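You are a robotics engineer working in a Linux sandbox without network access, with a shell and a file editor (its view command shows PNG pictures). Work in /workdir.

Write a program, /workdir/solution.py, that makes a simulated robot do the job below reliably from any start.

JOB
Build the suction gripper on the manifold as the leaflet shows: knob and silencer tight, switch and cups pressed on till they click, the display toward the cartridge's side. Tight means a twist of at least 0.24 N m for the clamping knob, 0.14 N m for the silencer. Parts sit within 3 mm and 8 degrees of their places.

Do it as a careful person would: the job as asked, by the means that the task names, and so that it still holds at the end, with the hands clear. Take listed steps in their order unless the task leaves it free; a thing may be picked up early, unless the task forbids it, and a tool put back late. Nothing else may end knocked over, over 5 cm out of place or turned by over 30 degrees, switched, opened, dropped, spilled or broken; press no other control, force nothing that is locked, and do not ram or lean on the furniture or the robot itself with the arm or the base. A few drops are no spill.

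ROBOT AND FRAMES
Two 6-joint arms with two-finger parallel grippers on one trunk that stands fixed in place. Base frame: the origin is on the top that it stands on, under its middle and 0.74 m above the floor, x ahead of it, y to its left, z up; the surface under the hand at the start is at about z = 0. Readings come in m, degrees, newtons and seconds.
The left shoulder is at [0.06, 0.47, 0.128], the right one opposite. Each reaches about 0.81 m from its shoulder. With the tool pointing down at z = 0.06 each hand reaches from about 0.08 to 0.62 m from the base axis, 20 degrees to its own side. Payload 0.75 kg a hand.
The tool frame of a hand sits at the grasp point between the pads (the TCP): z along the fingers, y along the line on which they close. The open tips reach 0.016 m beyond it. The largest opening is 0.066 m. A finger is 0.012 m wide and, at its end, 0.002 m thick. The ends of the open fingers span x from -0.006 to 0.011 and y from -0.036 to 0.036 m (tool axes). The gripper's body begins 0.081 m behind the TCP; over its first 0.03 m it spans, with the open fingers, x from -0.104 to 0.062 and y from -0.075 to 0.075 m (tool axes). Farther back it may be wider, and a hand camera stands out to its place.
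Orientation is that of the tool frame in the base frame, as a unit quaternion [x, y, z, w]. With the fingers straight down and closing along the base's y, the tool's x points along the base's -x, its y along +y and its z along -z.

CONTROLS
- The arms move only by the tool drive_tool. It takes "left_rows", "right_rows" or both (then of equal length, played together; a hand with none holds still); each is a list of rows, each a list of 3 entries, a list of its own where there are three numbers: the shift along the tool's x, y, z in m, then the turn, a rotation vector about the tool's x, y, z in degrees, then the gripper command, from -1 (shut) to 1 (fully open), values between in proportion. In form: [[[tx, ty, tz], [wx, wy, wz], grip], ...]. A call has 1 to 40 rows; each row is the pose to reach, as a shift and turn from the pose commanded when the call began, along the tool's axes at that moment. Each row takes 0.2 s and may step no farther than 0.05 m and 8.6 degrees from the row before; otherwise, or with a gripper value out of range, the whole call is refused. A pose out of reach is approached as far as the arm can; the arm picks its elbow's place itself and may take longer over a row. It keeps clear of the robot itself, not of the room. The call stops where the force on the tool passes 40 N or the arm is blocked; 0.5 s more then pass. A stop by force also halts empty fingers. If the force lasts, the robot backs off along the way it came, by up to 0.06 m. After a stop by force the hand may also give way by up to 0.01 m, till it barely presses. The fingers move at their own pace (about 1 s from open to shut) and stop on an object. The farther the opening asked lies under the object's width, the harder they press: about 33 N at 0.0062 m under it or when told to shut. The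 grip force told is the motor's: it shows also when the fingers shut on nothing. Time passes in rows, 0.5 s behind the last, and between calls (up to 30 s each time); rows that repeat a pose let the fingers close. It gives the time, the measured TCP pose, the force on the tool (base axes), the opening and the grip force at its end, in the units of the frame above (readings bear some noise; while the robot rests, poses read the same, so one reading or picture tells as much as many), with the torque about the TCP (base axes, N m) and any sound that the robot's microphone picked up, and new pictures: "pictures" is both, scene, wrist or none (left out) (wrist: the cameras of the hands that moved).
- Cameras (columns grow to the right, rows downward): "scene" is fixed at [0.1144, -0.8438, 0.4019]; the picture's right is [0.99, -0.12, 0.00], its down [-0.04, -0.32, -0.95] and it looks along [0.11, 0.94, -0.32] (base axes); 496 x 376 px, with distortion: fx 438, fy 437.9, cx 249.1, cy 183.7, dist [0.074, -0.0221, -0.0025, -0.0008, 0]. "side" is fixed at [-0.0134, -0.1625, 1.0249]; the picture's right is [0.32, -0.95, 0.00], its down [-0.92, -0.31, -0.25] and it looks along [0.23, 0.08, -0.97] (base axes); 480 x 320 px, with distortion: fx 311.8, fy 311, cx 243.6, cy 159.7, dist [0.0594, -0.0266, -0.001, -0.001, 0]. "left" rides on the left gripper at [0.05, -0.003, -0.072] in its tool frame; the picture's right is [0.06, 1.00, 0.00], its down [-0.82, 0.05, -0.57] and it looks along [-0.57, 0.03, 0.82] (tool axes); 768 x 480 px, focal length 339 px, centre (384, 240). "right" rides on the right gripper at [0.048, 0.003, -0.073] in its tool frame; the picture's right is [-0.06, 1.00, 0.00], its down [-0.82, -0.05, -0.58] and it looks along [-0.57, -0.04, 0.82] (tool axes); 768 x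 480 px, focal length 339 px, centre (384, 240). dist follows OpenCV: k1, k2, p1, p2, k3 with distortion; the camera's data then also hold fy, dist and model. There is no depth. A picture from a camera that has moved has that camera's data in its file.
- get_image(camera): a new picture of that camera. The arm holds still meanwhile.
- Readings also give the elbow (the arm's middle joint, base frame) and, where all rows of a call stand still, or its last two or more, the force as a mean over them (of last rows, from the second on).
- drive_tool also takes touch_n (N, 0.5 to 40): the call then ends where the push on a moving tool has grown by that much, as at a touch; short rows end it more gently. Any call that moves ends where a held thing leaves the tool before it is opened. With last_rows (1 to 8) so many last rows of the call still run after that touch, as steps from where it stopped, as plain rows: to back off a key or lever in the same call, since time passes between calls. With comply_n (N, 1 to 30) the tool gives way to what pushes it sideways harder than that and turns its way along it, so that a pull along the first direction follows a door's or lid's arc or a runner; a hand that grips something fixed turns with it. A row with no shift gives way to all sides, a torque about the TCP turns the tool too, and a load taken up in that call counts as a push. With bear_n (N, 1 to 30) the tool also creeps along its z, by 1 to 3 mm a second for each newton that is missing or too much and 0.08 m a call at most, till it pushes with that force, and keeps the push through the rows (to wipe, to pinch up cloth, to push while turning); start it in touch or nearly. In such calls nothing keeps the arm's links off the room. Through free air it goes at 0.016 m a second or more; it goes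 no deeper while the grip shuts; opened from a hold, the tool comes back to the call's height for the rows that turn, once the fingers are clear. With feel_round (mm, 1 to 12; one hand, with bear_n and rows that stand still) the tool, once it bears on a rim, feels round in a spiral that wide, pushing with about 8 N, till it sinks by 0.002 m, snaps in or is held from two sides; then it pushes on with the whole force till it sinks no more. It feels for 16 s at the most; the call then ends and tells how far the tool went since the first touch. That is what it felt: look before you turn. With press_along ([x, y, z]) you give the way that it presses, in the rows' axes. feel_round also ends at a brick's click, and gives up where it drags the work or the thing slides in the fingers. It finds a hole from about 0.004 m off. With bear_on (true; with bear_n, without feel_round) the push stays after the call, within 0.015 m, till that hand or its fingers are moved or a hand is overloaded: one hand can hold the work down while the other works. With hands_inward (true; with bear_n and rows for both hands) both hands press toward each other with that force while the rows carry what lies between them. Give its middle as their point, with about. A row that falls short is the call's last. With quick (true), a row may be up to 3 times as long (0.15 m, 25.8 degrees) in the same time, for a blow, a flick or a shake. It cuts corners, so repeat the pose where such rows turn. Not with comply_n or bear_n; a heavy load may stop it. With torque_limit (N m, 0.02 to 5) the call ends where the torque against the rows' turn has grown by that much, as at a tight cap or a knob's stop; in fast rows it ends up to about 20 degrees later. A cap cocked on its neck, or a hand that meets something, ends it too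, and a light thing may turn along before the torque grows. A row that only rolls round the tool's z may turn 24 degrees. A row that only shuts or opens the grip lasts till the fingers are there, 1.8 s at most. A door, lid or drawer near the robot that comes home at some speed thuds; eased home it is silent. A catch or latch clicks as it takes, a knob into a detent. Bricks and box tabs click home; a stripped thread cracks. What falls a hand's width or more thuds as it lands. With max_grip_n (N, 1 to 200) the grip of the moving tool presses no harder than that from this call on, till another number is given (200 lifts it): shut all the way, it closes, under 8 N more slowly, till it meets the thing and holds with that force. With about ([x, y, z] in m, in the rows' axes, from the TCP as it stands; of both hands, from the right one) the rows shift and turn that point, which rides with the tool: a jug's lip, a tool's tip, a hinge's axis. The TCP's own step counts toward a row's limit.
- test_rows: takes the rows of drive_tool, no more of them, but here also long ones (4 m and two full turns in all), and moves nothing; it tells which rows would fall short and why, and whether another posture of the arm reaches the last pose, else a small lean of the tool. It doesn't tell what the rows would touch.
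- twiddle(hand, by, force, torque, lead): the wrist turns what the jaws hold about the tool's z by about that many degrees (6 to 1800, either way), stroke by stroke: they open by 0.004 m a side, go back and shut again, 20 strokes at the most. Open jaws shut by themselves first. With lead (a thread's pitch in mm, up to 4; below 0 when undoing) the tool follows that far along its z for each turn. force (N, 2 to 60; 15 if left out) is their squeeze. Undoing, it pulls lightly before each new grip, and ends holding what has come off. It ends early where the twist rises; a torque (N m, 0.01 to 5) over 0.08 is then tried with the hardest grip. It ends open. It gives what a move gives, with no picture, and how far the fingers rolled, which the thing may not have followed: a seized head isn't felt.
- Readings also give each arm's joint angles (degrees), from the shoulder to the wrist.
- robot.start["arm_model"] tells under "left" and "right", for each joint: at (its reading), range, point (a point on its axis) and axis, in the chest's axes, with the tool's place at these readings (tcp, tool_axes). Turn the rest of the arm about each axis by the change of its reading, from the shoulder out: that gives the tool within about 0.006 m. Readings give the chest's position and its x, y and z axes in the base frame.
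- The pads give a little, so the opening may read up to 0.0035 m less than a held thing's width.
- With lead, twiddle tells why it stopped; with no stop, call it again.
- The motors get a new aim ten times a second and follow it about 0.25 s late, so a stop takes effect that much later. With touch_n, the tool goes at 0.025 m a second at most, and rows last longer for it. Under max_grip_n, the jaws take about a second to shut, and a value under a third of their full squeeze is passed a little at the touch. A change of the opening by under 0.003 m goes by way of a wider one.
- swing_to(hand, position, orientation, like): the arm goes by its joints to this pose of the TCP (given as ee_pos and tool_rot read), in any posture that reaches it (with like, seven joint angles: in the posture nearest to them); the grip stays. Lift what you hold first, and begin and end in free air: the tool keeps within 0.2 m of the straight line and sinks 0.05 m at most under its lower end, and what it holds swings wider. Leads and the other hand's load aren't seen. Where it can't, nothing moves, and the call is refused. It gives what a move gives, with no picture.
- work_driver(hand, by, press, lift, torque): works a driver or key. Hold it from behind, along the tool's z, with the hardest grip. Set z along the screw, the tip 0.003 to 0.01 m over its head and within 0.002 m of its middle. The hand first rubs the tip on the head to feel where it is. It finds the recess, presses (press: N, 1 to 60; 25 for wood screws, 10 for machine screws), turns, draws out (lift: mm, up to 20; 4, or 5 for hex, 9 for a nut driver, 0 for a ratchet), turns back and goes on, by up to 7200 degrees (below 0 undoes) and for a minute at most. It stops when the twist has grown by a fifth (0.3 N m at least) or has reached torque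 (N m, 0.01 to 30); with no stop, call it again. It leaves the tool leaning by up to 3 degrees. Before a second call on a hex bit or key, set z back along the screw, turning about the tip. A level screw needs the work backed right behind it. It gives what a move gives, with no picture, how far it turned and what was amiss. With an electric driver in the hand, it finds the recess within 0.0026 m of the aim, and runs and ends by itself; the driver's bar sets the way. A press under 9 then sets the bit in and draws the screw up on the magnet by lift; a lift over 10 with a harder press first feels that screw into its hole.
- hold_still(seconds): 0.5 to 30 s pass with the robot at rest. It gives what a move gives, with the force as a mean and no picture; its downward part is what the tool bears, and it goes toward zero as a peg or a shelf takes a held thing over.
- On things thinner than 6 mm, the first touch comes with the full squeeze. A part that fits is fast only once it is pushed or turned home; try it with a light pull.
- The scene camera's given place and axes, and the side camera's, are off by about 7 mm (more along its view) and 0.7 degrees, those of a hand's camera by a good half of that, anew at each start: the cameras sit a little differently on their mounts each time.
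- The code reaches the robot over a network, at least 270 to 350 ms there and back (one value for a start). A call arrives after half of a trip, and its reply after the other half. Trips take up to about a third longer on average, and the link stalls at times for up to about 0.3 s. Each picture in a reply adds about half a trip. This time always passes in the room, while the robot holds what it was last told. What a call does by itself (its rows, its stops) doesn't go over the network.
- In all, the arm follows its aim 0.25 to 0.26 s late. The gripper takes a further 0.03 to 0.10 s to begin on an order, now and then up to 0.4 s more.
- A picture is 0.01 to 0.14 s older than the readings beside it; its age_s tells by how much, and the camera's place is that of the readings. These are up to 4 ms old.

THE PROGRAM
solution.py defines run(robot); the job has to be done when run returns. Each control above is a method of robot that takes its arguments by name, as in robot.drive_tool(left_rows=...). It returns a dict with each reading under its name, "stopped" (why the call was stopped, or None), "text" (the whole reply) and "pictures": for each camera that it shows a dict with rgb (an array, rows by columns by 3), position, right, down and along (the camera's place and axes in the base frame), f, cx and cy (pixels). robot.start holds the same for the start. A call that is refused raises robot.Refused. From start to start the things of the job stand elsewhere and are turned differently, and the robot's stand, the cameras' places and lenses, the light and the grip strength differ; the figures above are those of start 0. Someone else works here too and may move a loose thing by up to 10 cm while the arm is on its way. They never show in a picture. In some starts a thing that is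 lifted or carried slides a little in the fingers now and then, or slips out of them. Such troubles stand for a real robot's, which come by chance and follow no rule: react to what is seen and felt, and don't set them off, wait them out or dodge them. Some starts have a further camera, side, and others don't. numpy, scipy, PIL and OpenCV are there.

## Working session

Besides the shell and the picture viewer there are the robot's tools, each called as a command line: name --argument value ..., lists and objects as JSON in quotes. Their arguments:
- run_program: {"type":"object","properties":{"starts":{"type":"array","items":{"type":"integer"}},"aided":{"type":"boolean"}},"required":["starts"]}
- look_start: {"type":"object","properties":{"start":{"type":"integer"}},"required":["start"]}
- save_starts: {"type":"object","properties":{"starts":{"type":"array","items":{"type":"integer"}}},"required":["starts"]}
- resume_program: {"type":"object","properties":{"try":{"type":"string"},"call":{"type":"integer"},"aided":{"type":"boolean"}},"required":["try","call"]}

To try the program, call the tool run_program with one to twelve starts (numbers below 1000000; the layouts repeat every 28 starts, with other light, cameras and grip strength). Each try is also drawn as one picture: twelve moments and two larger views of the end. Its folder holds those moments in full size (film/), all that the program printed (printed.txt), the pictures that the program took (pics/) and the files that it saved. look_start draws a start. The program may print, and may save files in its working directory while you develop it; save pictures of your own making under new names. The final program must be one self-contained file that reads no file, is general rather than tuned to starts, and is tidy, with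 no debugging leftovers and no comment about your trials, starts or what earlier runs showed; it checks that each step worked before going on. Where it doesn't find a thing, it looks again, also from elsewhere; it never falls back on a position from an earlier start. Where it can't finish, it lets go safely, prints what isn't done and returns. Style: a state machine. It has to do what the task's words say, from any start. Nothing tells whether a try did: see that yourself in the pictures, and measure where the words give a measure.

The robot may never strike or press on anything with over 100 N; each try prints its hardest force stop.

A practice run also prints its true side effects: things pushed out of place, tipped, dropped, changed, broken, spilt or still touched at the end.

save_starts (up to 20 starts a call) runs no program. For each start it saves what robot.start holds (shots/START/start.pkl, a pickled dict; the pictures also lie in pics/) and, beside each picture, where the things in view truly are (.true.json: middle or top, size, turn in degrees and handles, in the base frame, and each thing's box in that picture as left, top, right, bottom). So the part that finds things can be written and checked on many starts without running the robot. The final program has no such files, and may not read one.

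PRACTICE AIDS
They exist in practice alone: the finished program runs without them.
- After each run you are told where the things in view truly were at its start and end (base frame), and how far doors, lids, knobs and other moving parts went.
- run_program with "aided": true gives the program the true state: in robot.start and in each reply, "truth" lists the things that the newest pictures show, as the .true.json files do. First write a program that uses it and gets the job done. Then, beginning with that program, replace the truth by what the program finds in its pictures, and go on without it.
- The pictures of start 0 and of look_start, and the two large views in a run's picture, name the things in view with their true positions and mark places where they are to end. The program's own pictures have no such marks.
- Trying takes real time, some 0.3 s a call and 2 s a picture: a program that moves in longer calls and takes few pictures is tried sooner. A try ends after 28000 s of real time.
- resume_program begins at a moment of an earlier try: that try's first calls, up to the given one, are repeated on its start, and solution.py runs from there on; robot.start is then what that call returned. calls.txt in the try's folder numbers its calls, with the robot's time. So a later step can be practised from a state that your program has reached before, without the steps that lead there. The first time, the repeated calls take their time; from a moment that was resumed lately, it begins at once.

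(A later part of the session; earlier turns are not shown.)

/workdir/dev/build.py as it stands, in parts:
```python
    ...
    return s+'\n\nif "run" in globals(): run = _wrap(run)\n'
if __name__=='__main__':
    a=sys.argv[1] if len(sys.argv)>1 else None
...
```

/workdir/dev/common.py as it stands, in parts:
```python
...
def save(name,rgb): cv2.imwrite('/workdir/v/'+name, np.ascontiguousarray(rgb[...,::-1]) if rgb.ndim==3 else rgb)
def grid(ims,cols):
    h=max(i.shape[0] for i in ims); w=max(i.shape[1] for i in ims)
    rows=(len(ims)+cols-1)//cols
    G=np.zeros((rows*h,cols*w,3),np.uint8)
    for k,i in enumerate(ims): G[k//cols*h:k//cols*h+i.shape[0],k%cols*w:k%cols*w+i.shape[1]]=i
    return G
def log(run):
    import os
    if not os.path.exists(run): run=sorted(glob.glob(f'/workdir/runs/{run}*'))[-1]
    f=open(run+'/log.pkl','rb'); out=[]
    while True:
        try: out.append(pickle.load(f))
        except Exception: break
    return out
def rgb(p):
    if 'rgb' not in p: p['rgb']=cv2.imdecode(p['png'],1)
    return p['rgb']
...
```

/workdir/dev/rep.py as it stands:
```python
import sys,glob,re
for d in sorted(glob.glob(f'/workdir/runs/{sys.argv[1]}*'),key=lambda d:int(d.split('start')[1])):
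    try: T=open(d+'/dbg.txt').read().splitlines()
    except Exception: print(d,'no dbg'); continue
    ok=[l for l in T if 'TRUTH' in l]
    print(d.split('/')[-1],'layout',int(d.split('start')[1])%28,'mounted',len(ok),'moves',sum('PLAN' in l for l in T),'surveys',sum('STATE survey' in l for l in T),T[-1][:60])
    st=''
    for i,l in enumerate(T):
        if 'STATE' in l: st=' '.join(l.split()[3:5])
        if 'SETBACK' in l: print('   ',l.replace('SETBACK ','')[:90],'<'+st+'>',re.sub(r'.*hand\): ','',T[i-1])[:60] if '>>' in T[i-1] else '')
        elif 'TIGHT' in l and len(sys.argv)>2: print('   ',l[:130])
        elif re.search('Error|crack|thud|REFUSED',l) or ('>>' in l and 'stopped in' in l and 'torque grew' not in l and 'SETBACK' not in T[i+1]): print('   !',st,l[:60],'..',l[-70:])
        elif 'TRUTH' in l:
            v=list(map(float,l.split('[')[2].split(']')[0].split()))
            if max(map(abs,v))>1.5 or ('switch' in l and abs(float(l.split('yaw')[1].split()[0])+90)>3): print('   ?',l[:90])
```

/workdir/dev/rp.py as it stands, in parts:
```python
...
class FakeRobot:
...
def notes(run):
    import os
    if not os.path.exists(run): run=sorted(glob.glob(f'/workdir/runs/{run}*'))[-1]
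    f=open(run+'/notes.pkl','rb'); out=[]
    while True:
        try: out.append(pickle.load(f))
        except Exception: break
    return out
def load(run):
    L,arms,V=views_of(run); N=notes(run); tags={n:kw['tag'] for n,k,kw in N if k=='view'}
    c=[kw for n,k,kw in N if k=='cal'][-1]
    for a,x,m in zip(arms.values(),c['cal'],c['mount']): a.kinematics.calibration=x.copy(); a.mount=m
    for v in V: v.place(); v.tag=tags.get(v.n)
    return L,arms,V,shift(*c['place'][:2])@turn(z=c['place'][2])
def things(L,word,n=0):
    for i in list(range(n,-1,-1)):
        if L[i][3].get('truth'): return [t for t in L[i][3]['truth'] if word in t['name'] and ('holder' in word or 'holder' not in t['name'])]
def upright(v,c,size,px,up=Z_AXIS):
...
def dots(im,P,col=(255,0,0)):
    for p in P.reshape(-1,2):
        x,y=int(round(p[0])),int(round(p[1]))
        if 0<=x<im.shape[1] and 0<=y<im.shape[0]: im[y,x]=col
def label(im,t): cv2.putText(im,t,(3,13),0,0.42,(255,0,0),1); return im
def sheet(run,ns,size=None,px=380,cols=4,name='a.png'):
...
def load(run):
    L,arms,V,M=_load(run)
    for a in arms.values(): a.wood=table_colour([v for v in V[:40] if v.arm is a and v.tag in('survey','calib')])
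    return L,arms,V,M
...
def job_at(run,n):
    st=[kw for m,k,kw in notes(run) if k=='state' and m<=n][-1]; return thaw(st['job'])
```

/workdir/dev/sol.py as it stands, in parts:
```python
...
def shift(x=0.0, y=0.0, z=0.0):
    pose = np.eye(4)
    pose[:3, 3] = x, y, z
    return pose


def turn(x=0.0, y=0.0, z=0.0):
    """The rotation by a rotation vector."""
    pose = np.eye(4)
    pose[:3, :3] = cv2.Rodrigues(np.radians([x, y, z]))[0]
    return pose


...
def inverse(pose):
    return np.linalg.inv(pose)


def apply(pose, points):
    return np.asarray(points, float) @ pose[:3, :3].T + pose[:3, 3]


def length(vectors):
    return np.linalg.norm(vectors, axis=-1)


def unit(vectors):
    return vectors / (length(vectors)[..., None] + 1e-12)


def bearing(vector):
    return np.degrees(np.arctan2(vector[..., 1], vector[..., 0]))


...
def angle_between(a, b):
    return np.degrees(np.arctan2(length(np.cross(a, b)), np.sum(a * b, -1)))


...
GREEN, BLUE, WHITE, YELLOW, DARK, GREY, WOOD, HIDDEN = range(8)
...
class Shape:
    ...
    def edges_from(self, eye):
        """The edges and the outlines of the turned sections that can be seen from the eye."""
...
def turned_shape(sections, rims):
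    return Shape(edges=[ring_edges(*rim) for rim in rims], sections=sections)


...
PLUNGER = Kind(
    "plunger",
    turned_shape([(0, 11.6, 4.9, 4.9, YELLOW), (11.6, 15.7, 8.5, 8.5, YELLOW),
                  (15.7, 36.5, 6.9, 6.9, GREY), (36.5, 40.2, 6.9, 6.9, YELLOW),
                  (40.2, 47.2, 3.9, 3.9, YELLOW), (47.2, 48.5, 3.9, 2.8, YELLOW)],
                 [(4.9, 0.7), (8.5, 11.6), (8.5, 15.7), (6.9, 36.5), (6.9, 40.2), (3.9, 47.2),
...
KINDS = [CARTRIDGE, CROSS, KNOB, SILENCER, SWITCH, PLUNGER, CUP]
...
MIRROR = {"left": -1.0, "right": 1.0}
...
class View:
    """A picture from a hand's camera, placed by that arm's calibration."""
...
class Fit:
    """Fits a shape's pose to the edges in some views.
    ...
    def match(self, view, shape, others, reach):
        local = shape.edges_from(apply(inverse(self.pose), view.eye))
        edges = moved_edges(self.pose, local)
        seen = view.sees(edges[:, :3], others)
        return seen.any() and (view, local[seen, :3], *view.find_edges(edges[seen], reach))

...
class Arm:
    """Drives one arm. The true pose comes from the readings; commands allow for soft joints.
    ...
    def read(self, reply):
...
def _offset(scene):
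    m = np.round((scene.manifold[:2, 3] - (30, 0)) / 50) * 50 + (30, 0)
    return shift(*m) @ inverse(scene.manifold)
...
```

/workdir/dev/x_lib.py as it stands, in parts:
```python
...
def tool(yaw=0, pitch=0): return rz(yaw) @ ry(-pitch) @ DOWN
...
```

```bash
cd /workdir/dev && cat > t38.py <<'E'
from rp import *
import sys
run='/workdir/runs/017_start71'
L,arms,V,M=load(run)
for n in (598,628,694,715): print(n,[(t['centre'],t['tilt']) for t in things(L,'plunger',n)+things(L,'cup',n) if abs(t['centre'][0]-.324)<.02 and abs(t['centre'][1]-.197)<.02])
print(M[:3,3],bearing(M[:3,0]))
for n,k,kw in notes(run):
    if n in (598,628,694,715) and k=='view': print(n,[(nm,(S._offset(type('s',(),{'manifold':M}))@p@shift(z=13 if nm=='cup' else 24.5))[:3,3].round(1)) for nm,p in kw['things']])
ims=sheet(run,[596,598,628,694,715],size=(284,130,200,240),px=360,name=None)
save('a.png',grid(ims,5))
E
python3 t38.py | cut -c1-400
```

```text
598 [([0.332, 0.198, 0.082], 0), ([0.333, 0.2, 0.126], 0)]
628 [([0.332, 0.198, 0.082], 0), ([0.334, 0.2, 0.129], 0)]
694 [([0.332, 0.198, 0.082], 0), ([0.332, 0.201, 0.126], 0)]
715 [([0.332, 0.198, 0.082], 0), ([0.332, 0.201, 0.128], 0)]
[372.4  148.91   0.  ] 0.052326787626507464
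598 [('cup', array([331.9, 198.3, 128.1]))]
598 [('plunger', array([331.3, 198.2,  83.6]))]
628 [('cup', array([332.8, 197.7, 131.1]))]
628 [('plunger', array([331.6, 198.4,  83.3]))]
694 [('cup', array([330.9, 198.7, 127.8]))]
694 [('plunger', array([331.3, 198.1,  83.5]))]
715 [('cup', array([331.4, 198.9, 130. ]))]
715 [('plunger', array([331.2, 198.8,  83.5]))]
```

View /workdir/v/a.png

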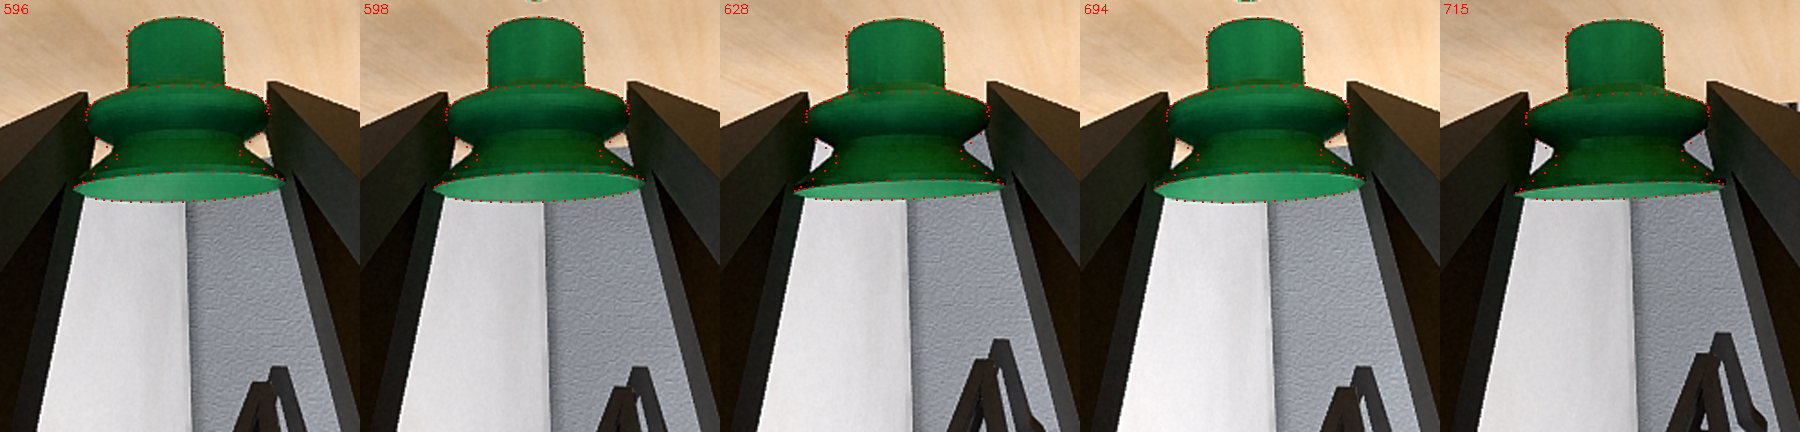

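```bash
cd /workdir/dev && cat > t40.py <<'E'
# bias along the view ray of held fits and base fits against truth
from rp import *
import collections,sys
R=collections.defaultdict(list); keep=[]
SH={k.name:k for k in KINDS}
for run in sorted(glob.glob('/workdir/runs/01[57]_*')):
    L=log(run); N=notes(run); c=[kw for n,k,kw in N if k=='cal'][-1]; M=shift(*c['place'][:2])@turn(z=c['place'][2])
    off=S._offset(type('s',(),{'manifold':M})); arms={s:Arm(FakeRobot(L[0][3]),s) for s in MIRROR}
    for a,x,m in zip(arms.values(),c['cal'],c['mount']): a.kinematics.calibration=x.copy(); a.mount=m
    job=job_at(run,200)
    for a,b in zip(arms.values(),job.arms): a.wood=b.wood; a.robot=None
    st=None
    for n,k,kw in N:
        if k=='state': st=kw['name']
        if k=='view' and kw['tag'] in('held','base','sight') and kw['things'][0][0] in SH:
            nm,p=kw['things'][0]; (side,pc),=L[n][3]['pictures'].items(); a=arms[side]; a.read(L[n][3]); a.heard=''
            T=[t for t in L[n][3].get('truth') or [] if nm in t['name'] and 'holder' not in t['name']]
            if not T: continue
            mid=apply(p,SH[nm].shape.middle); T=[apply(inverse(off),np.array(t['centre'])*1000) for t in T]; t=min(T,key=lambda t:length(t-mid))
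            if length(t-mid)>8: continue
            rgb(pc); v=View(a,pc); del pc['rgb']; ray=unit(mid-v.eye)
            R[nm,kw['tag'],st].append(((t-mid)@ray,*(t-mid)@v.tool[:3,:3],angle_between(-ray,p[:3,2])))
            if kw['tag']!='sight': keep.append((run[-11:],n,nm,kw['tag'],st,p,kw.get('prior'),t,a,dict(pc),a.joints.copy(),a.opening))
pickle.dump(keep,open('/tmp/keep.pkl','wb'))
for k,v in sorted(R.items()): v=np.array(v); print(k,len(v),v.mean(0).round(1),v.std(0).round(1))
E
time python3 t40.py
```

```text
('cartridge', 'held', 'align') 44 [-0.5  0.5 -0.  -0.3 33. ] [0.8 0.7 0.6 0.8 5.4]
('cartridge', 'held', 'grasp') 23 [-0.5  0.7  0.1 -0.1 33.4] [1.  1.  1.2 0.8 7.4]
('cartridge', 'held', 'set_down') 1 [-0.3  0.8  0.2  0.2 57.8] [0. 0. 0. 0. 0.]
('cartridge', 'sight', 'check') 1 [-0.3  0.9  0.3  0.2 68.6] [0. 0. 0. 0. 0.]
('cartridge', 'sight', 'grasp') 23 [-0.6  0.7  0.2 -0.2 34.3] [1.  0.9 1.2 0.8 7. ]
('cartridge', 'sight', 'reach') 48 [-1.1  0.6  0.  -0.9 45.6] [0.9 1.  1.1 0.8 8.1]
('cross plate', 'base', 'align') 300 [-0.2  0.3  0.1 -0.1 34. ] [0.4 0.4 0.6 0.4 8.9]
('cross plate', 'held', 'align') 46 [-0.2  0.2 -0.2 -0.2 21. ] [0.9 0.7 0.5 0.8 5.1]
('cross plate', 'held', 'grasp') 22 [-0.3  0.9  0.1 -0.2 21.8] [1.1 1.1 0.7 1.  4.7]
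('cross plate', 'sight', 'grasp') 22 [-0.3  0.8  0.2 -0.1 20.9] [1.  1.  0.8 0.9 4.4]
('cross plate', 'sight', 'reach') 45 [-0.2  0.6  0.1 -0.1 16.5] [1.  1.  0.7 0.9 4.4]
('cup', 'held', 'align') 180 [ 0.8 -0.  -0.   0.8 44.4] [ 0.7  0.4  0.5  0.7 11.3]
('cup', 'held', 'grasp') 96 [ 0.7  0.1  0.2  0.8 41.1] [ 0.8  0.9  1.   0.9 10. ]
('cup', 'held', 'set_down') 17 [ 0.7 -0.1  0.3  0.8 35.8] [ 0.9  1.2  0.8  0.8 17.2]
('cup', 'sight', 'check') 17 [ 0.1  0.3  0.3  0.2 22. ] [ 0.7  0.8  0.7  0.8 10.8]
('cup', 'sight', 'grasp') 97 [ 0.6  0.2  0.1  0.8 40.5] [ 0.9  0.8  1.   0.9 10.3]
('cup', 'sight', 'reach') 198 [ 0.3  0.2  0.2  0.4 30.9] [1.  0.8 1.  1.  9.8]
('knob', 'held', 'align') 44 [-0.7  0.7 -0.  -0.4 31.2] [0.7 0.6 0.5 0.6 3.4]
('knob', 'held', 'grasp') 29 [-0.3  0.5  0.3 -0.  31.5] [1.1 0.9 0.7 1.2 3.1]
('knob', 'held', 'set_down') 7 [-0.1  0.3 -0.1  0.  30.8] [1.1 0.7 1.  0.9 0.9]
('knob', 'sight', 'check') 7 [ 0.4 -0.2 -0.1  0.4 18.1] [1.  0.6 0.7 0.9 0.7]
('knob', 'sight', 'grasp') 29 [ 0.7 -0.1  0.2  0.7 30.8] [0.8 0.7 0.7 0.9 2.8]
('knob', 'sight', 'reach') 59 [ 0.3  0.2  0.2  0.4 21.4] [0.8 0.7 0.7 0.8 4.4]
('plunger', 'base', 'align') 84 [ 0.2  0.5 -0.2  0.3 31.4] [0.3 0.4 0.6 0.2 9.9]
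('plunger', 'held', 'align') 159 [-1.1  1.1 -0.1 -0.7 39.2] [1.4 0.8 0.5 1.2 7.1]
('plunger', 'held', 'grasp') 96 [-1.6  1.4  0.  -1.1 36.9] [1.8 1.3 0.7 1.7 8.7]
('plunger', 'held', 'set_down') 16 [-0.1  0.9 -0.2  0.3 27.2] [1.5 0.9 0.5 1.8 9.7]
('plunger', 'sight', 'check') 17 [-1.6  0.9  0.  -1.4 16.6] [1.1 0.9 0.6 1.1 5.8]
('plunger', 'sight', 'grasp') 97 [-1.6  1.3 -0.  -1.2 36.1] [1.4 1.1 0.8 1.3 8.6]
('plunger', 'sight', 'reach') 194 [-1.7  0.9  0.  -1.5 26.3] [1.4 0.9 0.7 1.3 7.5]
('silencer', 'held', 'align') 42 [ 0.2  0.2 -0.1  0.3 27.4] [0.4 0.4 0.4 0.4 1.5]
('silencer', 'held', 'grasp') 33 [ 0.2  0.6 -0.4  0.6 30.7] [ 0.6  0.8  0.7  0.5 16.6]
('silencer', 'held', 'set_down') 12 [ 0.2 -0.  -0.3  0.2 36.5] [ 0.5  0.6  0.5  0.5 26.4]
('silencer', 'sight', 'check') 12 [ 0.4 -0.2 -0.   0.4 24.9] [ 0.4  0.5  0.5  0.4 25. ]
('silencer', 'sight', 'grasp') 33 [ 0.3  0.5 -0.2  0.6 29.8] [ 0.6  0.8  0.7  0.5 16.1]
('silencer', 'sight', 'reach') 66 [ 0.5  0.4 -0.2  0.6 21.2] [ 0.6  0.7  0.6  0.6 16.1]
('switch', 'held', 'align') 46 [-0.5  0.3 -0.1 -0.4 33.4] [0.7 0.6 0.5 0.6 4.1]
('switch', 'held', 'grasp') 26 [-0.8  0.5  0.1 -0.6 33. ] [ 1.   1.2  0.8  0.8 12.1]
('switch', 'held', 'set_down') 6 [-0.7  0.7  0.4 -0.4 30.2] [ 0.9  0.5  0.4  0.9 23.6]
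('switch', 'sight', 'check') 6 [-1.5  1.4  0.2 -0.9 24.1] [ 1.7  0.9  0.6  1.5 27. ]
('switch', 'sight', 'grasp') 26 [-1.3  0.7  0.  -1.2 32.4] [ 1.2  1.3  0.8  0.8 11.5]
('switch', 'sight', 'inspect') 46 [-2.6  0.2 -0.1 -2.6 49.6] [ 2.   1.1  0.7  1.8 20. ]
('switch', 'sight', 'reach') 59 [-0.8  0.3  0.2 -0.8 23.8] [ 1.4  0.9  0.8  1.4 13.9]
real	0m39.211s
user	0m36.300s
sys	0m3.925s
```

```bash
cd /workdir/dev && cat > t41.py <<'E'
from rp import *
K=pickle.load(open('/tmp/keep.pkl','rb'))
def view(k):
    a,pc=k[8],dict(k[9]); a.joints,a.opening=k[10],k[11]; rgb(pc); return View(a,pc)
if __name__=='__main__':
    ims=[]
    def show(k,size,px=520):
        v=view(k); kind={x.name:x for x in KINDS}[k[2]]; p=k[5]; mid=apply(p,kind.shape.middle); ray=unit(mid-v.eye); p=shift(*ray*((k[7]-mid)@ray))@p
        im,proj=upright(v,apply(p,kind.shape.middle),size,px,p[:3,2]); im=(255*(im/255)**.7).astype(np.uint8)
        e=kind.shape.edges_from(apply(inverse(p),v.eye))
        for d in ((0,0),(1,0),(0,1),(1,1)): dots(im,proj(apply(p,e[:,:3]))+d-.5)
        ims.append(label(im,'%s %d %.1f'%(k[0],k[1],(k[7]-mid)@ray)))
    for k in K:
        if k[0].endswith('71') and k[1] in(715,) and k[2]=='cup': show(k,44)
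    C=[k for k in K if k[2]=='cup' and k[4]=='align']
    for k in C[5:100:50]: show(k,44)
    C=[k for k in K if k[2]=='plunger' and k[4]=='align' and k[3]=='held']
    C.sort(key=lambda k:(k[7]-apply(k[5],PLUNGER.shape.middle))[2])
    for k in C[-1],C[-10],C[10]: show(k,50)
    save('a.png',grid(ims,3))
E
python3 t41.py
```

```text
(no output)
```

View /workdir/v/a.png

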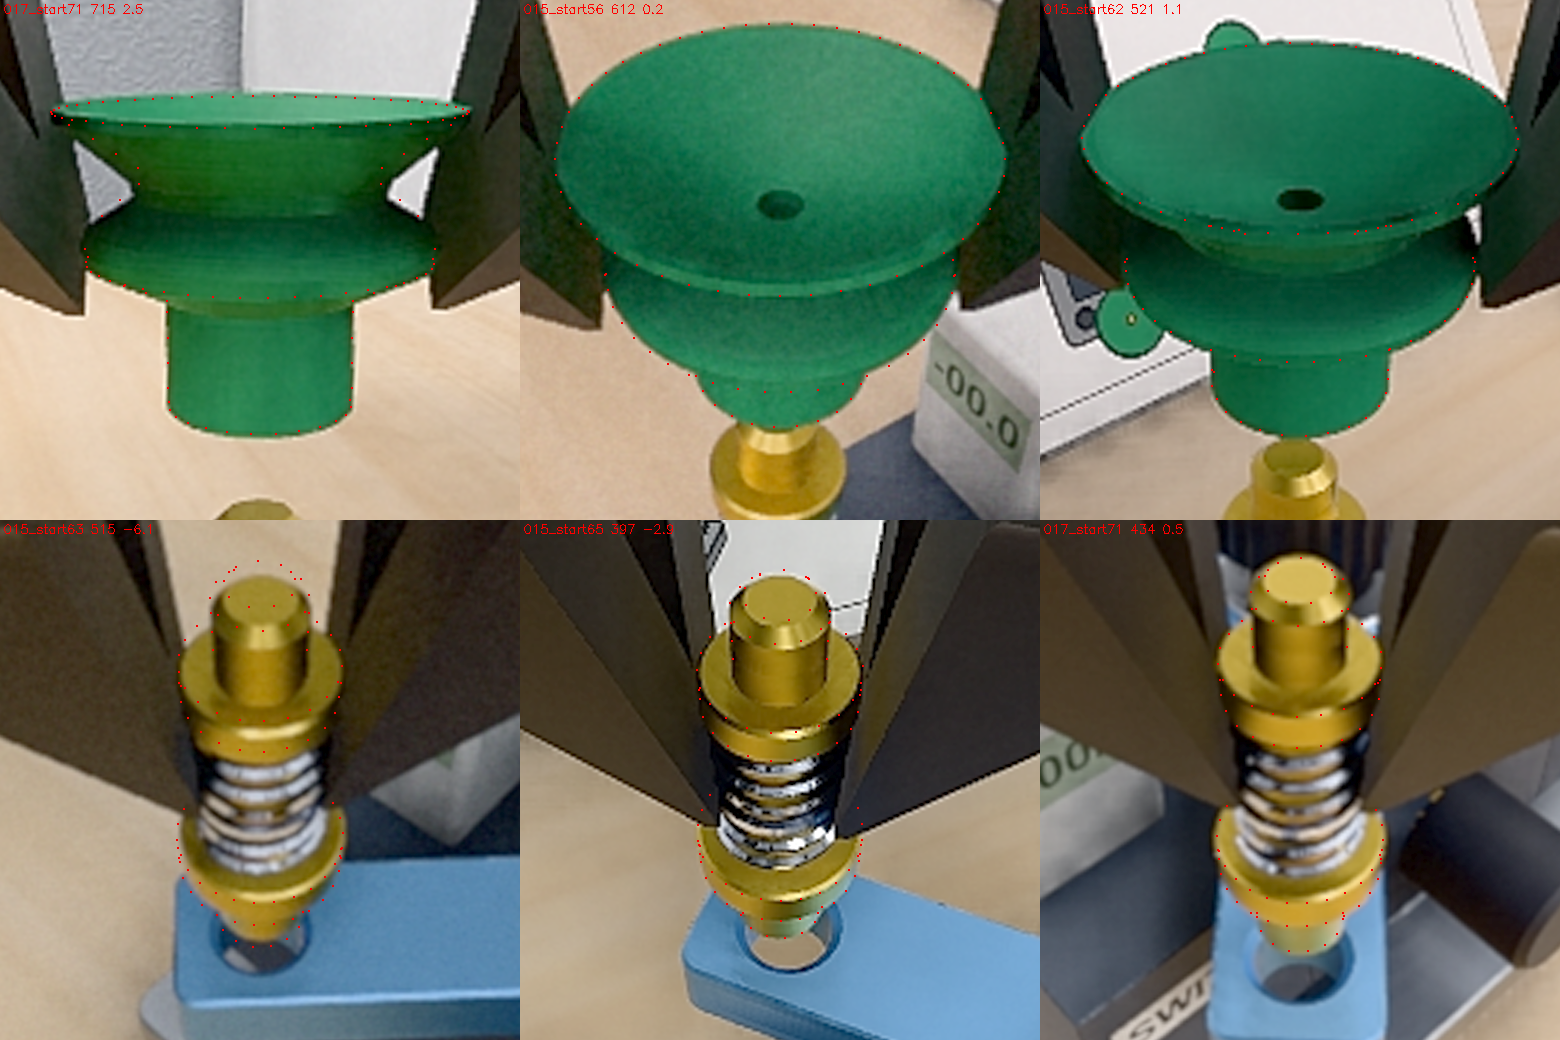

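```bash
cd /workdir/dev && cat > t42.py <<'E'
from t41 import *
import sys
from scipy.optimize import minimize
name=sys.argv[1]; kind={x.name:x for x in KINDS}[name]
C=[k for k in K if k[2]==name and k[4]=='align' and k[3]=='held']
if name=='cup': C=[k for k in C if not k[0].endswith('71')][::3]+[k for k in C if k[0].endswith('71')][::2]
else: C=C[::3]
V=[view(k) for k in C]; rng=np.random.default_rng(0); P=[]
for k,v in zip(C,V):
    mid=apply(k[5],kind.shape.middle); ray=unit(mid-v.eye); P.append((shift(*ray*((k[7]-mid)@ray))@k[5],ray,rng.choice([-1.5,1.5])))
def cup(x):
    a,b,z1,z2,w,zw,r,zr,z0=x
    return turned_shape([(0,z0,a,a,GREEN),(z0,z1,a,b,GREEN),(z1,z2,b,b,GREEN),(z2,zw,b,w,GREEN),(zw,zr,w,r,GREEN)],[(a,0),(b,z1),(r,zr)])
def plunger(x):
    a,b,z1,z2,c,z3,z4,d,z5,e,z6=x
    return turned_shape([(0,z1,a,a,YELLOW),(z1,z2,b,b,YELLOW),(z2,z3,c,c,GREY),(z3,z4,c,c,YELLOW),(z4,z5,d,d,YELLOW),(z5,z6,d,e,YELLOW)],[(a,.7),(b,z1),(b,z2),(c,z3),(c,z4),(d,z5),(e,z6)])
make,x0={'cup':(cup,[7.9,14.6,12.8,15.3,9,20,17,25.3,9.8]),'plunger':(plunger,[4.9,8.5,11.6,15.7,6.9,36.5,40.2,3.9,47.2,2.8,48.5])}[name]
def ev(x,verbose=False):
    sh=make(x); E=[]
    for v,(p,ray,d) in zip(V,P):
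        q=shift(*ray*d)@p; fr=v.tool@shift(*apply(inverse(v.tool)@q,kind.pinch))
        for _ in range(2): f=Fit([v],sh,q,fr,(1.5,0.7,1,0.6,0.6,1.5),(),(5,3,2)); q=f.pose
        E.append(((f.pose-p)[:3,3]@ray,f.quality,angle_between(-ray,p[:3,2])))
    E=np.array(E)
    if verbose: print(np.round(x,2).tolist(),E.mean(0).round(2),E.std(0).round(2),np.percentile(E[:,0],[0,10,90,100]).round(1),'side',E[E[:,2]>55].mean(0).round(2),flush=True)
    return np.sqrt(np.mean(E[:,0]**2))-4*E[:,1].mean()
ev(x0,True)
x=np.array([8,14.8,13,15.3,10.6,19.2,17,25.3,10] if name=='cup' else x0); best=ev(x,True)
for step in (0.4,0.2,0.2,0.1):
    for i in range(len(x)):
        for s in (1,-1):
            y=x.copy(); y[i]+=s*step; e=ev(y)
            if e<best-0.004: x,best=y,e; break
    ev(x,True)
E
(timeout 560 python3 t42.py cup > /tmp/cup.txt 2>&1 &) ; timeout 560 python3 t42.py plunger 2>&1 | grep -v Warn; sleep 5; cat /tmp/cup.txt
```

```text
[4.9, 8.5, 11.6, 15.7, 6.9, 36.5, 40.2, 3.9, 47.2, 2.8, 48.5] [-0.1   0.83 39.01] [0.76 0.05 7.63] [-1.9 -0.9  0.9  1.8] side [ 0.69  0.88 66.19]
[4.9, 8.5, 11.6, 15.7, 6.9, 36.5, 40.2, 3.9, 47.2, 2.8, 48.5] [-0.1   0.83 39.01] [0.76 0.05 7.63] [-1.9 -0.9  0.9  1.8] side [ 0.69  0.88 66.19]
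[4.9, 8.5, 11.6, 15.7, 6.9, 36.5, 40.6, 3.9, 47.2, 2.8, 48.5] [ 0.07  0.85 39.01] [0.71 0.09 7.63] [-1.5 -0.7  1.   1.6] side [ 0.83  0.9  66.19]
[5.1, 8.5, 11.6, 15.7, 6.7, 36.3, 40.6, 4.1, 47.2, 2.8, 48.5] [ 0.2   0.87 39.01] [0.68 0.07 7.63] [-1.1 -0.6  1.1  1.7] side [ 0.99  0.88 66.19]
[5.1, 8.5, 11.8, 15.9, 6.7, 36.3, 40.6, 4.1, 47.2, 2.8, 48.5] [ 0.02  0.87 39.01] [0.67 0.08 7.63] [-1.1 -0.8  0.9  1.5] side [ 0.66  0.89 66.19]
[5.0, 8.5, 11.8, 15.9, 6.7, 36.3, 40.6, 4.1, 47.2, 2.8, 48.5] [ 0.04  0.87 39.01] [0.67 0.07 7.63] [-1.2 -0.8  0.8  1.5] side [ 0.62  0.89 66.19]
[7.9, 14.6, 12.8, 15.3, 9.0, 20.0, 17.0, 25.3, 9.8] [-0.81  0.84 45.92] [ 0.73  0.05 12.35] [-2.6 -1.6  0.   1.1] side [-1.38  0.81 65.77]
[8.0, 14.8, 13.0, 15.3, 10.6, 19.2, 17.0, 25.3, 10.0] [-0.46  0.83 45.92] [ 0.73  0.06 12.35] [-2.3 -1.2  0.4  1.5] side [-1.02  0.79 65.77]
[8.4, 14.8, 13.0, 14.9, 10.6, 19.2, 17.0, 25.3, 10.4] [ 0.12  0.83 45.92] [ 0.82  0.09 12.35] [-1.7 -0.9  1.1  1.9] side [-0.15  0.73 65.77]
[8.2, 14.8, 13.0, 14.9, 10.4, 19.2, 17.0, 25.3, 10.6] [-0.1   0.85 45.92] [ 0.75  0.07 12.35] [-2.  -1.   0.8  1.7] side [-0.42  0.77 65.77]
[8.2, 14.8, 13.0, 14.9, 10.4, 19.2, 17.0, 25.3, 10.6] [-0.1   0.85 45.92] [ 0.75  0.07 12.35] [-2.  -1.   0.8  1.7] side [-0.42  0.77 65.77]
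[8.2, 14.8, 13.0, 14.9, 10.4, 19.3, 17.1, 25.3, 10.5] [ 0.05  0.85 45.92] [ 0.73  0.07 12.35] [-1.5 -0.9  0.9  1.8] side [-0.18  0.78 65.77]
```

```bash
cd /workdir && python3 - <<'E'
import glob,re,numpy as np
for f in sorted(glob.glob('/workdir/runs/01[0-7]_*/dbg.txt')):
    st=''
    for l in open(f):
        if 'STATE' in l: st=' '.join(l.split()[3:])
        m=re.match(r'\[(\d+) \d+s\] held ([\d.]+) (\d+) \[([^\]]*)\]',l)
        if m and not st.startswith('grasp'):
            v=np.array(m[4].split(),float)
            if np.linalg.norm(v[:3])>2 or np.linalg.norm(v[3:])>4: print(f[14:25],st,l.strip()[:110])
        if 'left the' in l or 'slip' in l or 'thud' in l: print(f[14:25],st,l.strip()[:150])
E
```

```text
010_start31 align knob [263 545s] held 0.31 94 [-0.42  0.12  2.87 -0.06 -0.02 -0.1 ] slid 0.9 0.48 [ 0.41  0.04  3.58 -0.33 12.34 -0.
010_start31 screw knob [291 589s]    >> drive_tool stopped in row 8 (left hand): the held thing left the tool; the commanded pose is now the measured one
010_start31 screw knob [291 589s]   roll -150 -127.9 stopped in row 8 (left hand): the held thing left the tool; the commanded pose is now the measured one [401.87 -15.05 10
010_start36 carry cross plate [200 442s]    >> drive_tool heard: thud | stopped in row 12 (left hand): the held thing left the tool; the commanded pose is now the measured one
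014_start36 screw knob [118 829s]    >> drive_tool stopped in row 1 (right hand): the held thing left the tool; the commanded pose is now the measured one
014_start36 screw knob [118 829s]   roll 23.23 21.4 stopped in row 1 (right hand): the held thing left the tool; the commanded pose is now the measured one [312.98 -12.72  9
015_start58 align cartridge [139 326s] held 0.58 83 [ 1.91 -0.32 -0.87 -0.03 -0.12 -0.72] slid 0.92 0.87 [ 0.54 -0.02  3.02 -0.06 -3.34 -0
015_start60 align knob [185 416s] held 0.42 117 [-0.98 -0.03  1.82  0.3  -0.07  0.05] slid 0.86 0.42 [ 0.38  0.03  0.66  0.5  -0.82  
015_start63 align cup [687 1323s] held 0.42 65 [ 1.57  0.04 -2.93  0.09  0.18 -0.07] slid 0.93 0.81 [ 0.47  0.15 -3.38 -0.79  7.07  
017_start70 align knob [194 402s] held 0.56 112 [ 2.04 -0.13  2.45 -0.32  0.1   0.09] open 34.4
017_start70 align knob [197 407s] held 0.6 112 [-1.54  0.23  1.68 -0.9  -2.4  -0.06] open 34.4
017_start70 align plunger [384 785s] held 0.69 80 [ 0.54  0.44  3.48 -0.15 -1.52  0.05] open 11.2
017_start71 align cup [691 1334s] held 0.83 106 [ 0.06  0.05 -0.81 -0.09  4.54  0.2 ] open 30.2
017_start73 set_down plunger [125 303s] held 0.75 73 [ 1.09  0.34 -0.38 -0.68  3.95  0.  ] open 11.1
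017_start77 align knob [244 492s] held 0.53 111 [-0.48  0.04  6.39 -1.1   2.96 -0.01] open 34.8
017_start77 align cup [661 1258s] held 0.8 91 [-6.1   0.12 -7.41  0.37 -1.92 -1.37] open 29.2
```

```bash
cd /workdir && awk -F'[][ ]' '$2>=455 && $2<=480' runs/017_start69/dbg.txt | cut -c1-230; python3 dev/rep.py 017 t 2>/dev/null | cut -c1-260 | head -60
```

```text
[455 809s]   steer [ 0.99 -1.   -4.4 ] [0.06 1.   1.   0.   1.  ]
[456 810s]   steer [-3.53  1.17 -8.78] [ 0.06  1.    1.    0.   -1.  ]
[458 813s]   regrip 35.0 5.52
[458 813s] STATE tighten knob
[460 815s] YAW [91.0]
[461 816s]   roll 2.5 -105.0 [426.49  -4.49 117.44] T 0.09 F [-0.8  2.1  2.1] 34.7
[462 817s]   roll 2.5 -103.0 [424.38  -1.5  107.86] T 0.15 F [-1.6  2.3  0.3] 34.7
[463 818s]   roll 2.5 -100.6 [424.38  -1.6  107.95] T 0.17 F [-0.6 -0.2 -1.2] 34.7
[464 819s]   roll 2.5 -98.5 [424.49  -1.7  107.94] T 0.26 F [-0.5 -0.3 -0.4] 34.7
[465 820s]   roll 2.5 -96.1 [424.11  -1.79 102.7 ] T 0.28 F [-5.   5.5 -4.7] 34.7
[466 821s]   roll 2.5 -93.2 [423.57  -1.4  107.27] T 0.18 F [-2.4  1.4  3.5] 34.7
[467 822s]   roll 2.5 -91.1 [424.56  -3.58 108.61] T 0.24 F [-2.6  1.8  0.7] 34.3
[468 824s]   roll 2.5 -89.0 [425.16  -4.18 111.48] T 0.34 F [ 0.5 -2.7  3. ] 34.0
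[469 824s]   roll 2.5 -86.6 [423.81  -2.69 107.83] T 0.38 F [-0.4 -1.7  2.3] 34.0
[470 826s]   roll 2.5 -84.5 [424.25  -3.78 108.59] T 0.42 F [-4.1  3.2 -0.8] 34.0
[471 826s]   roll 2.5 -82.5 [424.25  -3.78 108.59] T 0.48 F [-3.2  1.   0.4] 34.0
[471 826s] TIGHT knob [0.   0.   0.09 0.15 0.17 0.26 0.28 0.18 0.24 0.34 0.38 0.42 0.48] 20
[471 826s] STATE release knob
[472 828s] eased [ 7.28  1.66 14.21 -4.02 -4.54 90.31] F [-4.3  7.5 -1.9] open 34.0
[473 829s] let go [11.04  1.92 10.9  -4.6  -5.05 91.41] F [ 4.3 -6.2  0.1] open 50.0
[474 831s]    >> drive_tool stopped in row 6 (left hand): the arm was blocked (hand on something outside); the commanded pose is now the measured one
[474 831s] SETBACK the left arm stopped short
[474 831s] STATE recover knob
[478 837s] STATE choose knob
[478 837s] PLAN silencer right seat 0 cost 0.01 [ 0.   48.    0.01  0.  ] from [ 165.21 -140.88   33.31] to [420.23 -51.76  50.  ]
[478 837s] STATE reach silencer
017_start68 layout 12 mounted 13 moves 16 surveys 1 [710 1324s] real 1524.14 cpu 85.33
    [292 592s] TIGHT knob [0.   0.   0.2  0.24 0.26 0.34 0.4  0.35 0.3  0.29 0.28 0.13 0.22 0.36 0.44 0.52] 7
    [397 795s] TIGHT silencer [0.   0.   0.17 0.22 0.25 0.28 0.21 0.25 0.3  0.33] 7
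    [445 883s] the switch did not find its way in <insert switch> 
017_start69 layout 13 mounted 12 moves 15 surveys 1 [839 1466s] real 1780.73 cpu 79.53
    [471 826s] TIGHT knob [0.   0.   0.09 0.15 0.17 0.26 0.28 0.18 0.24 0.34 0.38 0.42 0.48] 20
    [474 831s] the left arm stopped short <release knob> the arm was blocked (hand on something outside); the command
    [547 982s] TIGHT silencer [0.   0.   0.17 0.23 0.19 0.27 0.3  0.22 0.29 0.42] 7
017_start70 layout 14 mounted 13 moves 14 surveys 1 [637 1202s] real 1385.11 cpu 72.18
    [254 533s] TIGHT knob [0.   0.   0.16 0.27 0.29 0.35 0.33 0.26 0.2  0.12 0.17 0.26 0.37 0.41 0.49] 7
    [328 685s] TIGHT silencer [0.   0.   0.21 0.21 0.2  0.26 0.26 0.28 0.26 0.37] 7
017_start71 layout 15 mounted 13 moves 16 surveys 1 [817 1554s] real 1866.23 cpu 83.09
    [248 543s] TIGHT knob [0.   0.   0.18 0.1  0.11 0.22 0.27 0.3  0.3  0.32 0.36 0.37 0.45] 7
    [319 696s] TIGHT silencer [0.   0.   0.11 0.22 0.25 0.26 0.28 0.32] 7
    [592 1168s] the cup did not find its way in <insert cup> 
    [616 1206s] the cup did not find its way in <insert cup> 
    [651 1258s] the cup did not find its way in <insert cup> 
    [687 1326s] the cup did not find its way in <insert cup> 
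    [707 1360s] the cup did not find its way in <insert cup> 
    [725 1393s] the cup did not find its way in <insert cup> 
017_start72 layout 16 mounted 0 moves 8 surveys 4 [376 864s] real 913.31 cpu 86.57
    [122 282s] the cartridge is not where it was <reach cartridge> 
    [137 318s] the cartridge is not where it was <reach cartridge> 
    [203 468s] the cartridge is not where it was <reach cartridge> 
    [218 504s] the cartridge is not where it was <reach cartridge> 
    [284 652s] the cartridge is not where it was <reach cartridge> 
    [299 688s] the cartridge is not where it was <reach cartridge> 
    [365 837s] the cartridge is not where it was <reach cartridge> 
017_start73 layout 17 mounted 13 moves 15 surveys 1 [640 1269s] real 1459.7 cpu 82.5
    [271 589s] TIGHT knob [0.   0.   0.17 0.24 0.26 0.32 0.38 0.4  0.47] 7
    [343 742s] TIGHT silencer [0.   0.   0.13 0.24 0.24 0.23 0.24 0.25 0.34] 7
017_start74 layout 18 mounted 13 moves 15 surveys 1 [638 1241s] real 1449.23 cpu 85.06
    [158 347s] the cross plate is not where it was <reach cross> 
    [265 577s] TIGHT knob [0.   0.   0.14 0.13 0.23 0.21 0.3  0.36 0.47 0.45] 7
    [343 736s] TIGHT silencer [0.   0.   0.14 0.24 0.27 0.25 0.27 0.29 0.39] 7
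017_start75 layout 19 mounted 0 moves 10 surveys 1 [307 568s] real 649.57 cpu 63.93
   ! grasp cartridge [177 378s]    >> drive_tool stopped in row 1 (left hand): th .. s are from after the stop); the commanded pose is now the measured one
    [177 378s] the fingers did not close well on the cartridge <grasp cartridge> 
    [194 403s] the fingers did not close well on the cartridge <grasp cartridge> 
   ! grasp cartridge [211 429s]    >> drive_tool stopped in row 1 (left hand): th .. s are from after the stop); the commanded pose is now the measured one
    [211 429s] the fingers did not close well on the cartridge <grasp cartridge> 
   ! grasp cartridge [234 462s]    >> drive_tool stopped in row 1 (left hand): th .. s are from after the stop); the commanded pose is now the measured one
    [234 462s] the fingers did not close well on the cartridge <grasp cartridge> 
    [259 496s] the fingers did not close well on the cartridge <grasp cartridge> 
    [280 525s] the fingers did not close well on the cartridge <grasp cartridge> 
   ! grasp cartridge [301 556s]    >> drive_tool stopped in row 1 (left hand): th .. s are from after the stop); the commanded pose is now the measured one
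    [301 556s] the fingers did not close well on the cartridge <grasp cartridge> 
017_start76 layout 20 mounted 13 moves 18 surveys 1 [867 1558s] real 1775.27 cpu 84.33
    [139 323s] the left arm stopped short <reach cartridge> [139 323s]    >> drive_tool left hand out of reach, approach
    [148 339s] the left arm stopped short <reach cartridge> [148 339s]    >> drive_tool left hand out of reach, approach
    [485 858s] TIGHT knob [0.   0.   0.17 0.24 0.28 0.35 0.37 0.38 0.25 0.21 0.21 0.25 0.39 0.45 0.51] 22
    [551 1002s] TIGHT silencer [0.   0.   0.18 0.22 0.28 0.29 0.23 0.23 0.24 0.27 0.35] 7
    [777 1402s] the cup is not where it was <reach cup> 
017_start77 layout 21 mounted 13 moves 16 surveys 1 [679 1293s] real 1483.34 cpu 78.32
    [297 615s] TIGHT knob [0.   0.   0.15 0.3  0.33 0.39 0.45] 7
    [377 776s] TIGHT silencer [0.   0.   0.16 0.26 0.28 0.29 0.27] 7
017_start78 layout 22 mounted 4 moves 12 surveys 1 [402 813s] real 917.79 cpu 55.49
    [250 529s] TIGHT knob [0.   0.   0.16 0.22 0.25 0.27 0.1  0.28 0.33 0.37 0.43 0.49] 7
    [325 682s] TIGHT silencer [0.   0.   0.11 0.18 0.24 0.25 0.24 0.3  0.31] 7
    [343 722s] the left arm stopped short <reach switch> [343 722s]    >> drive_tool left hand out of reach, approach
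```

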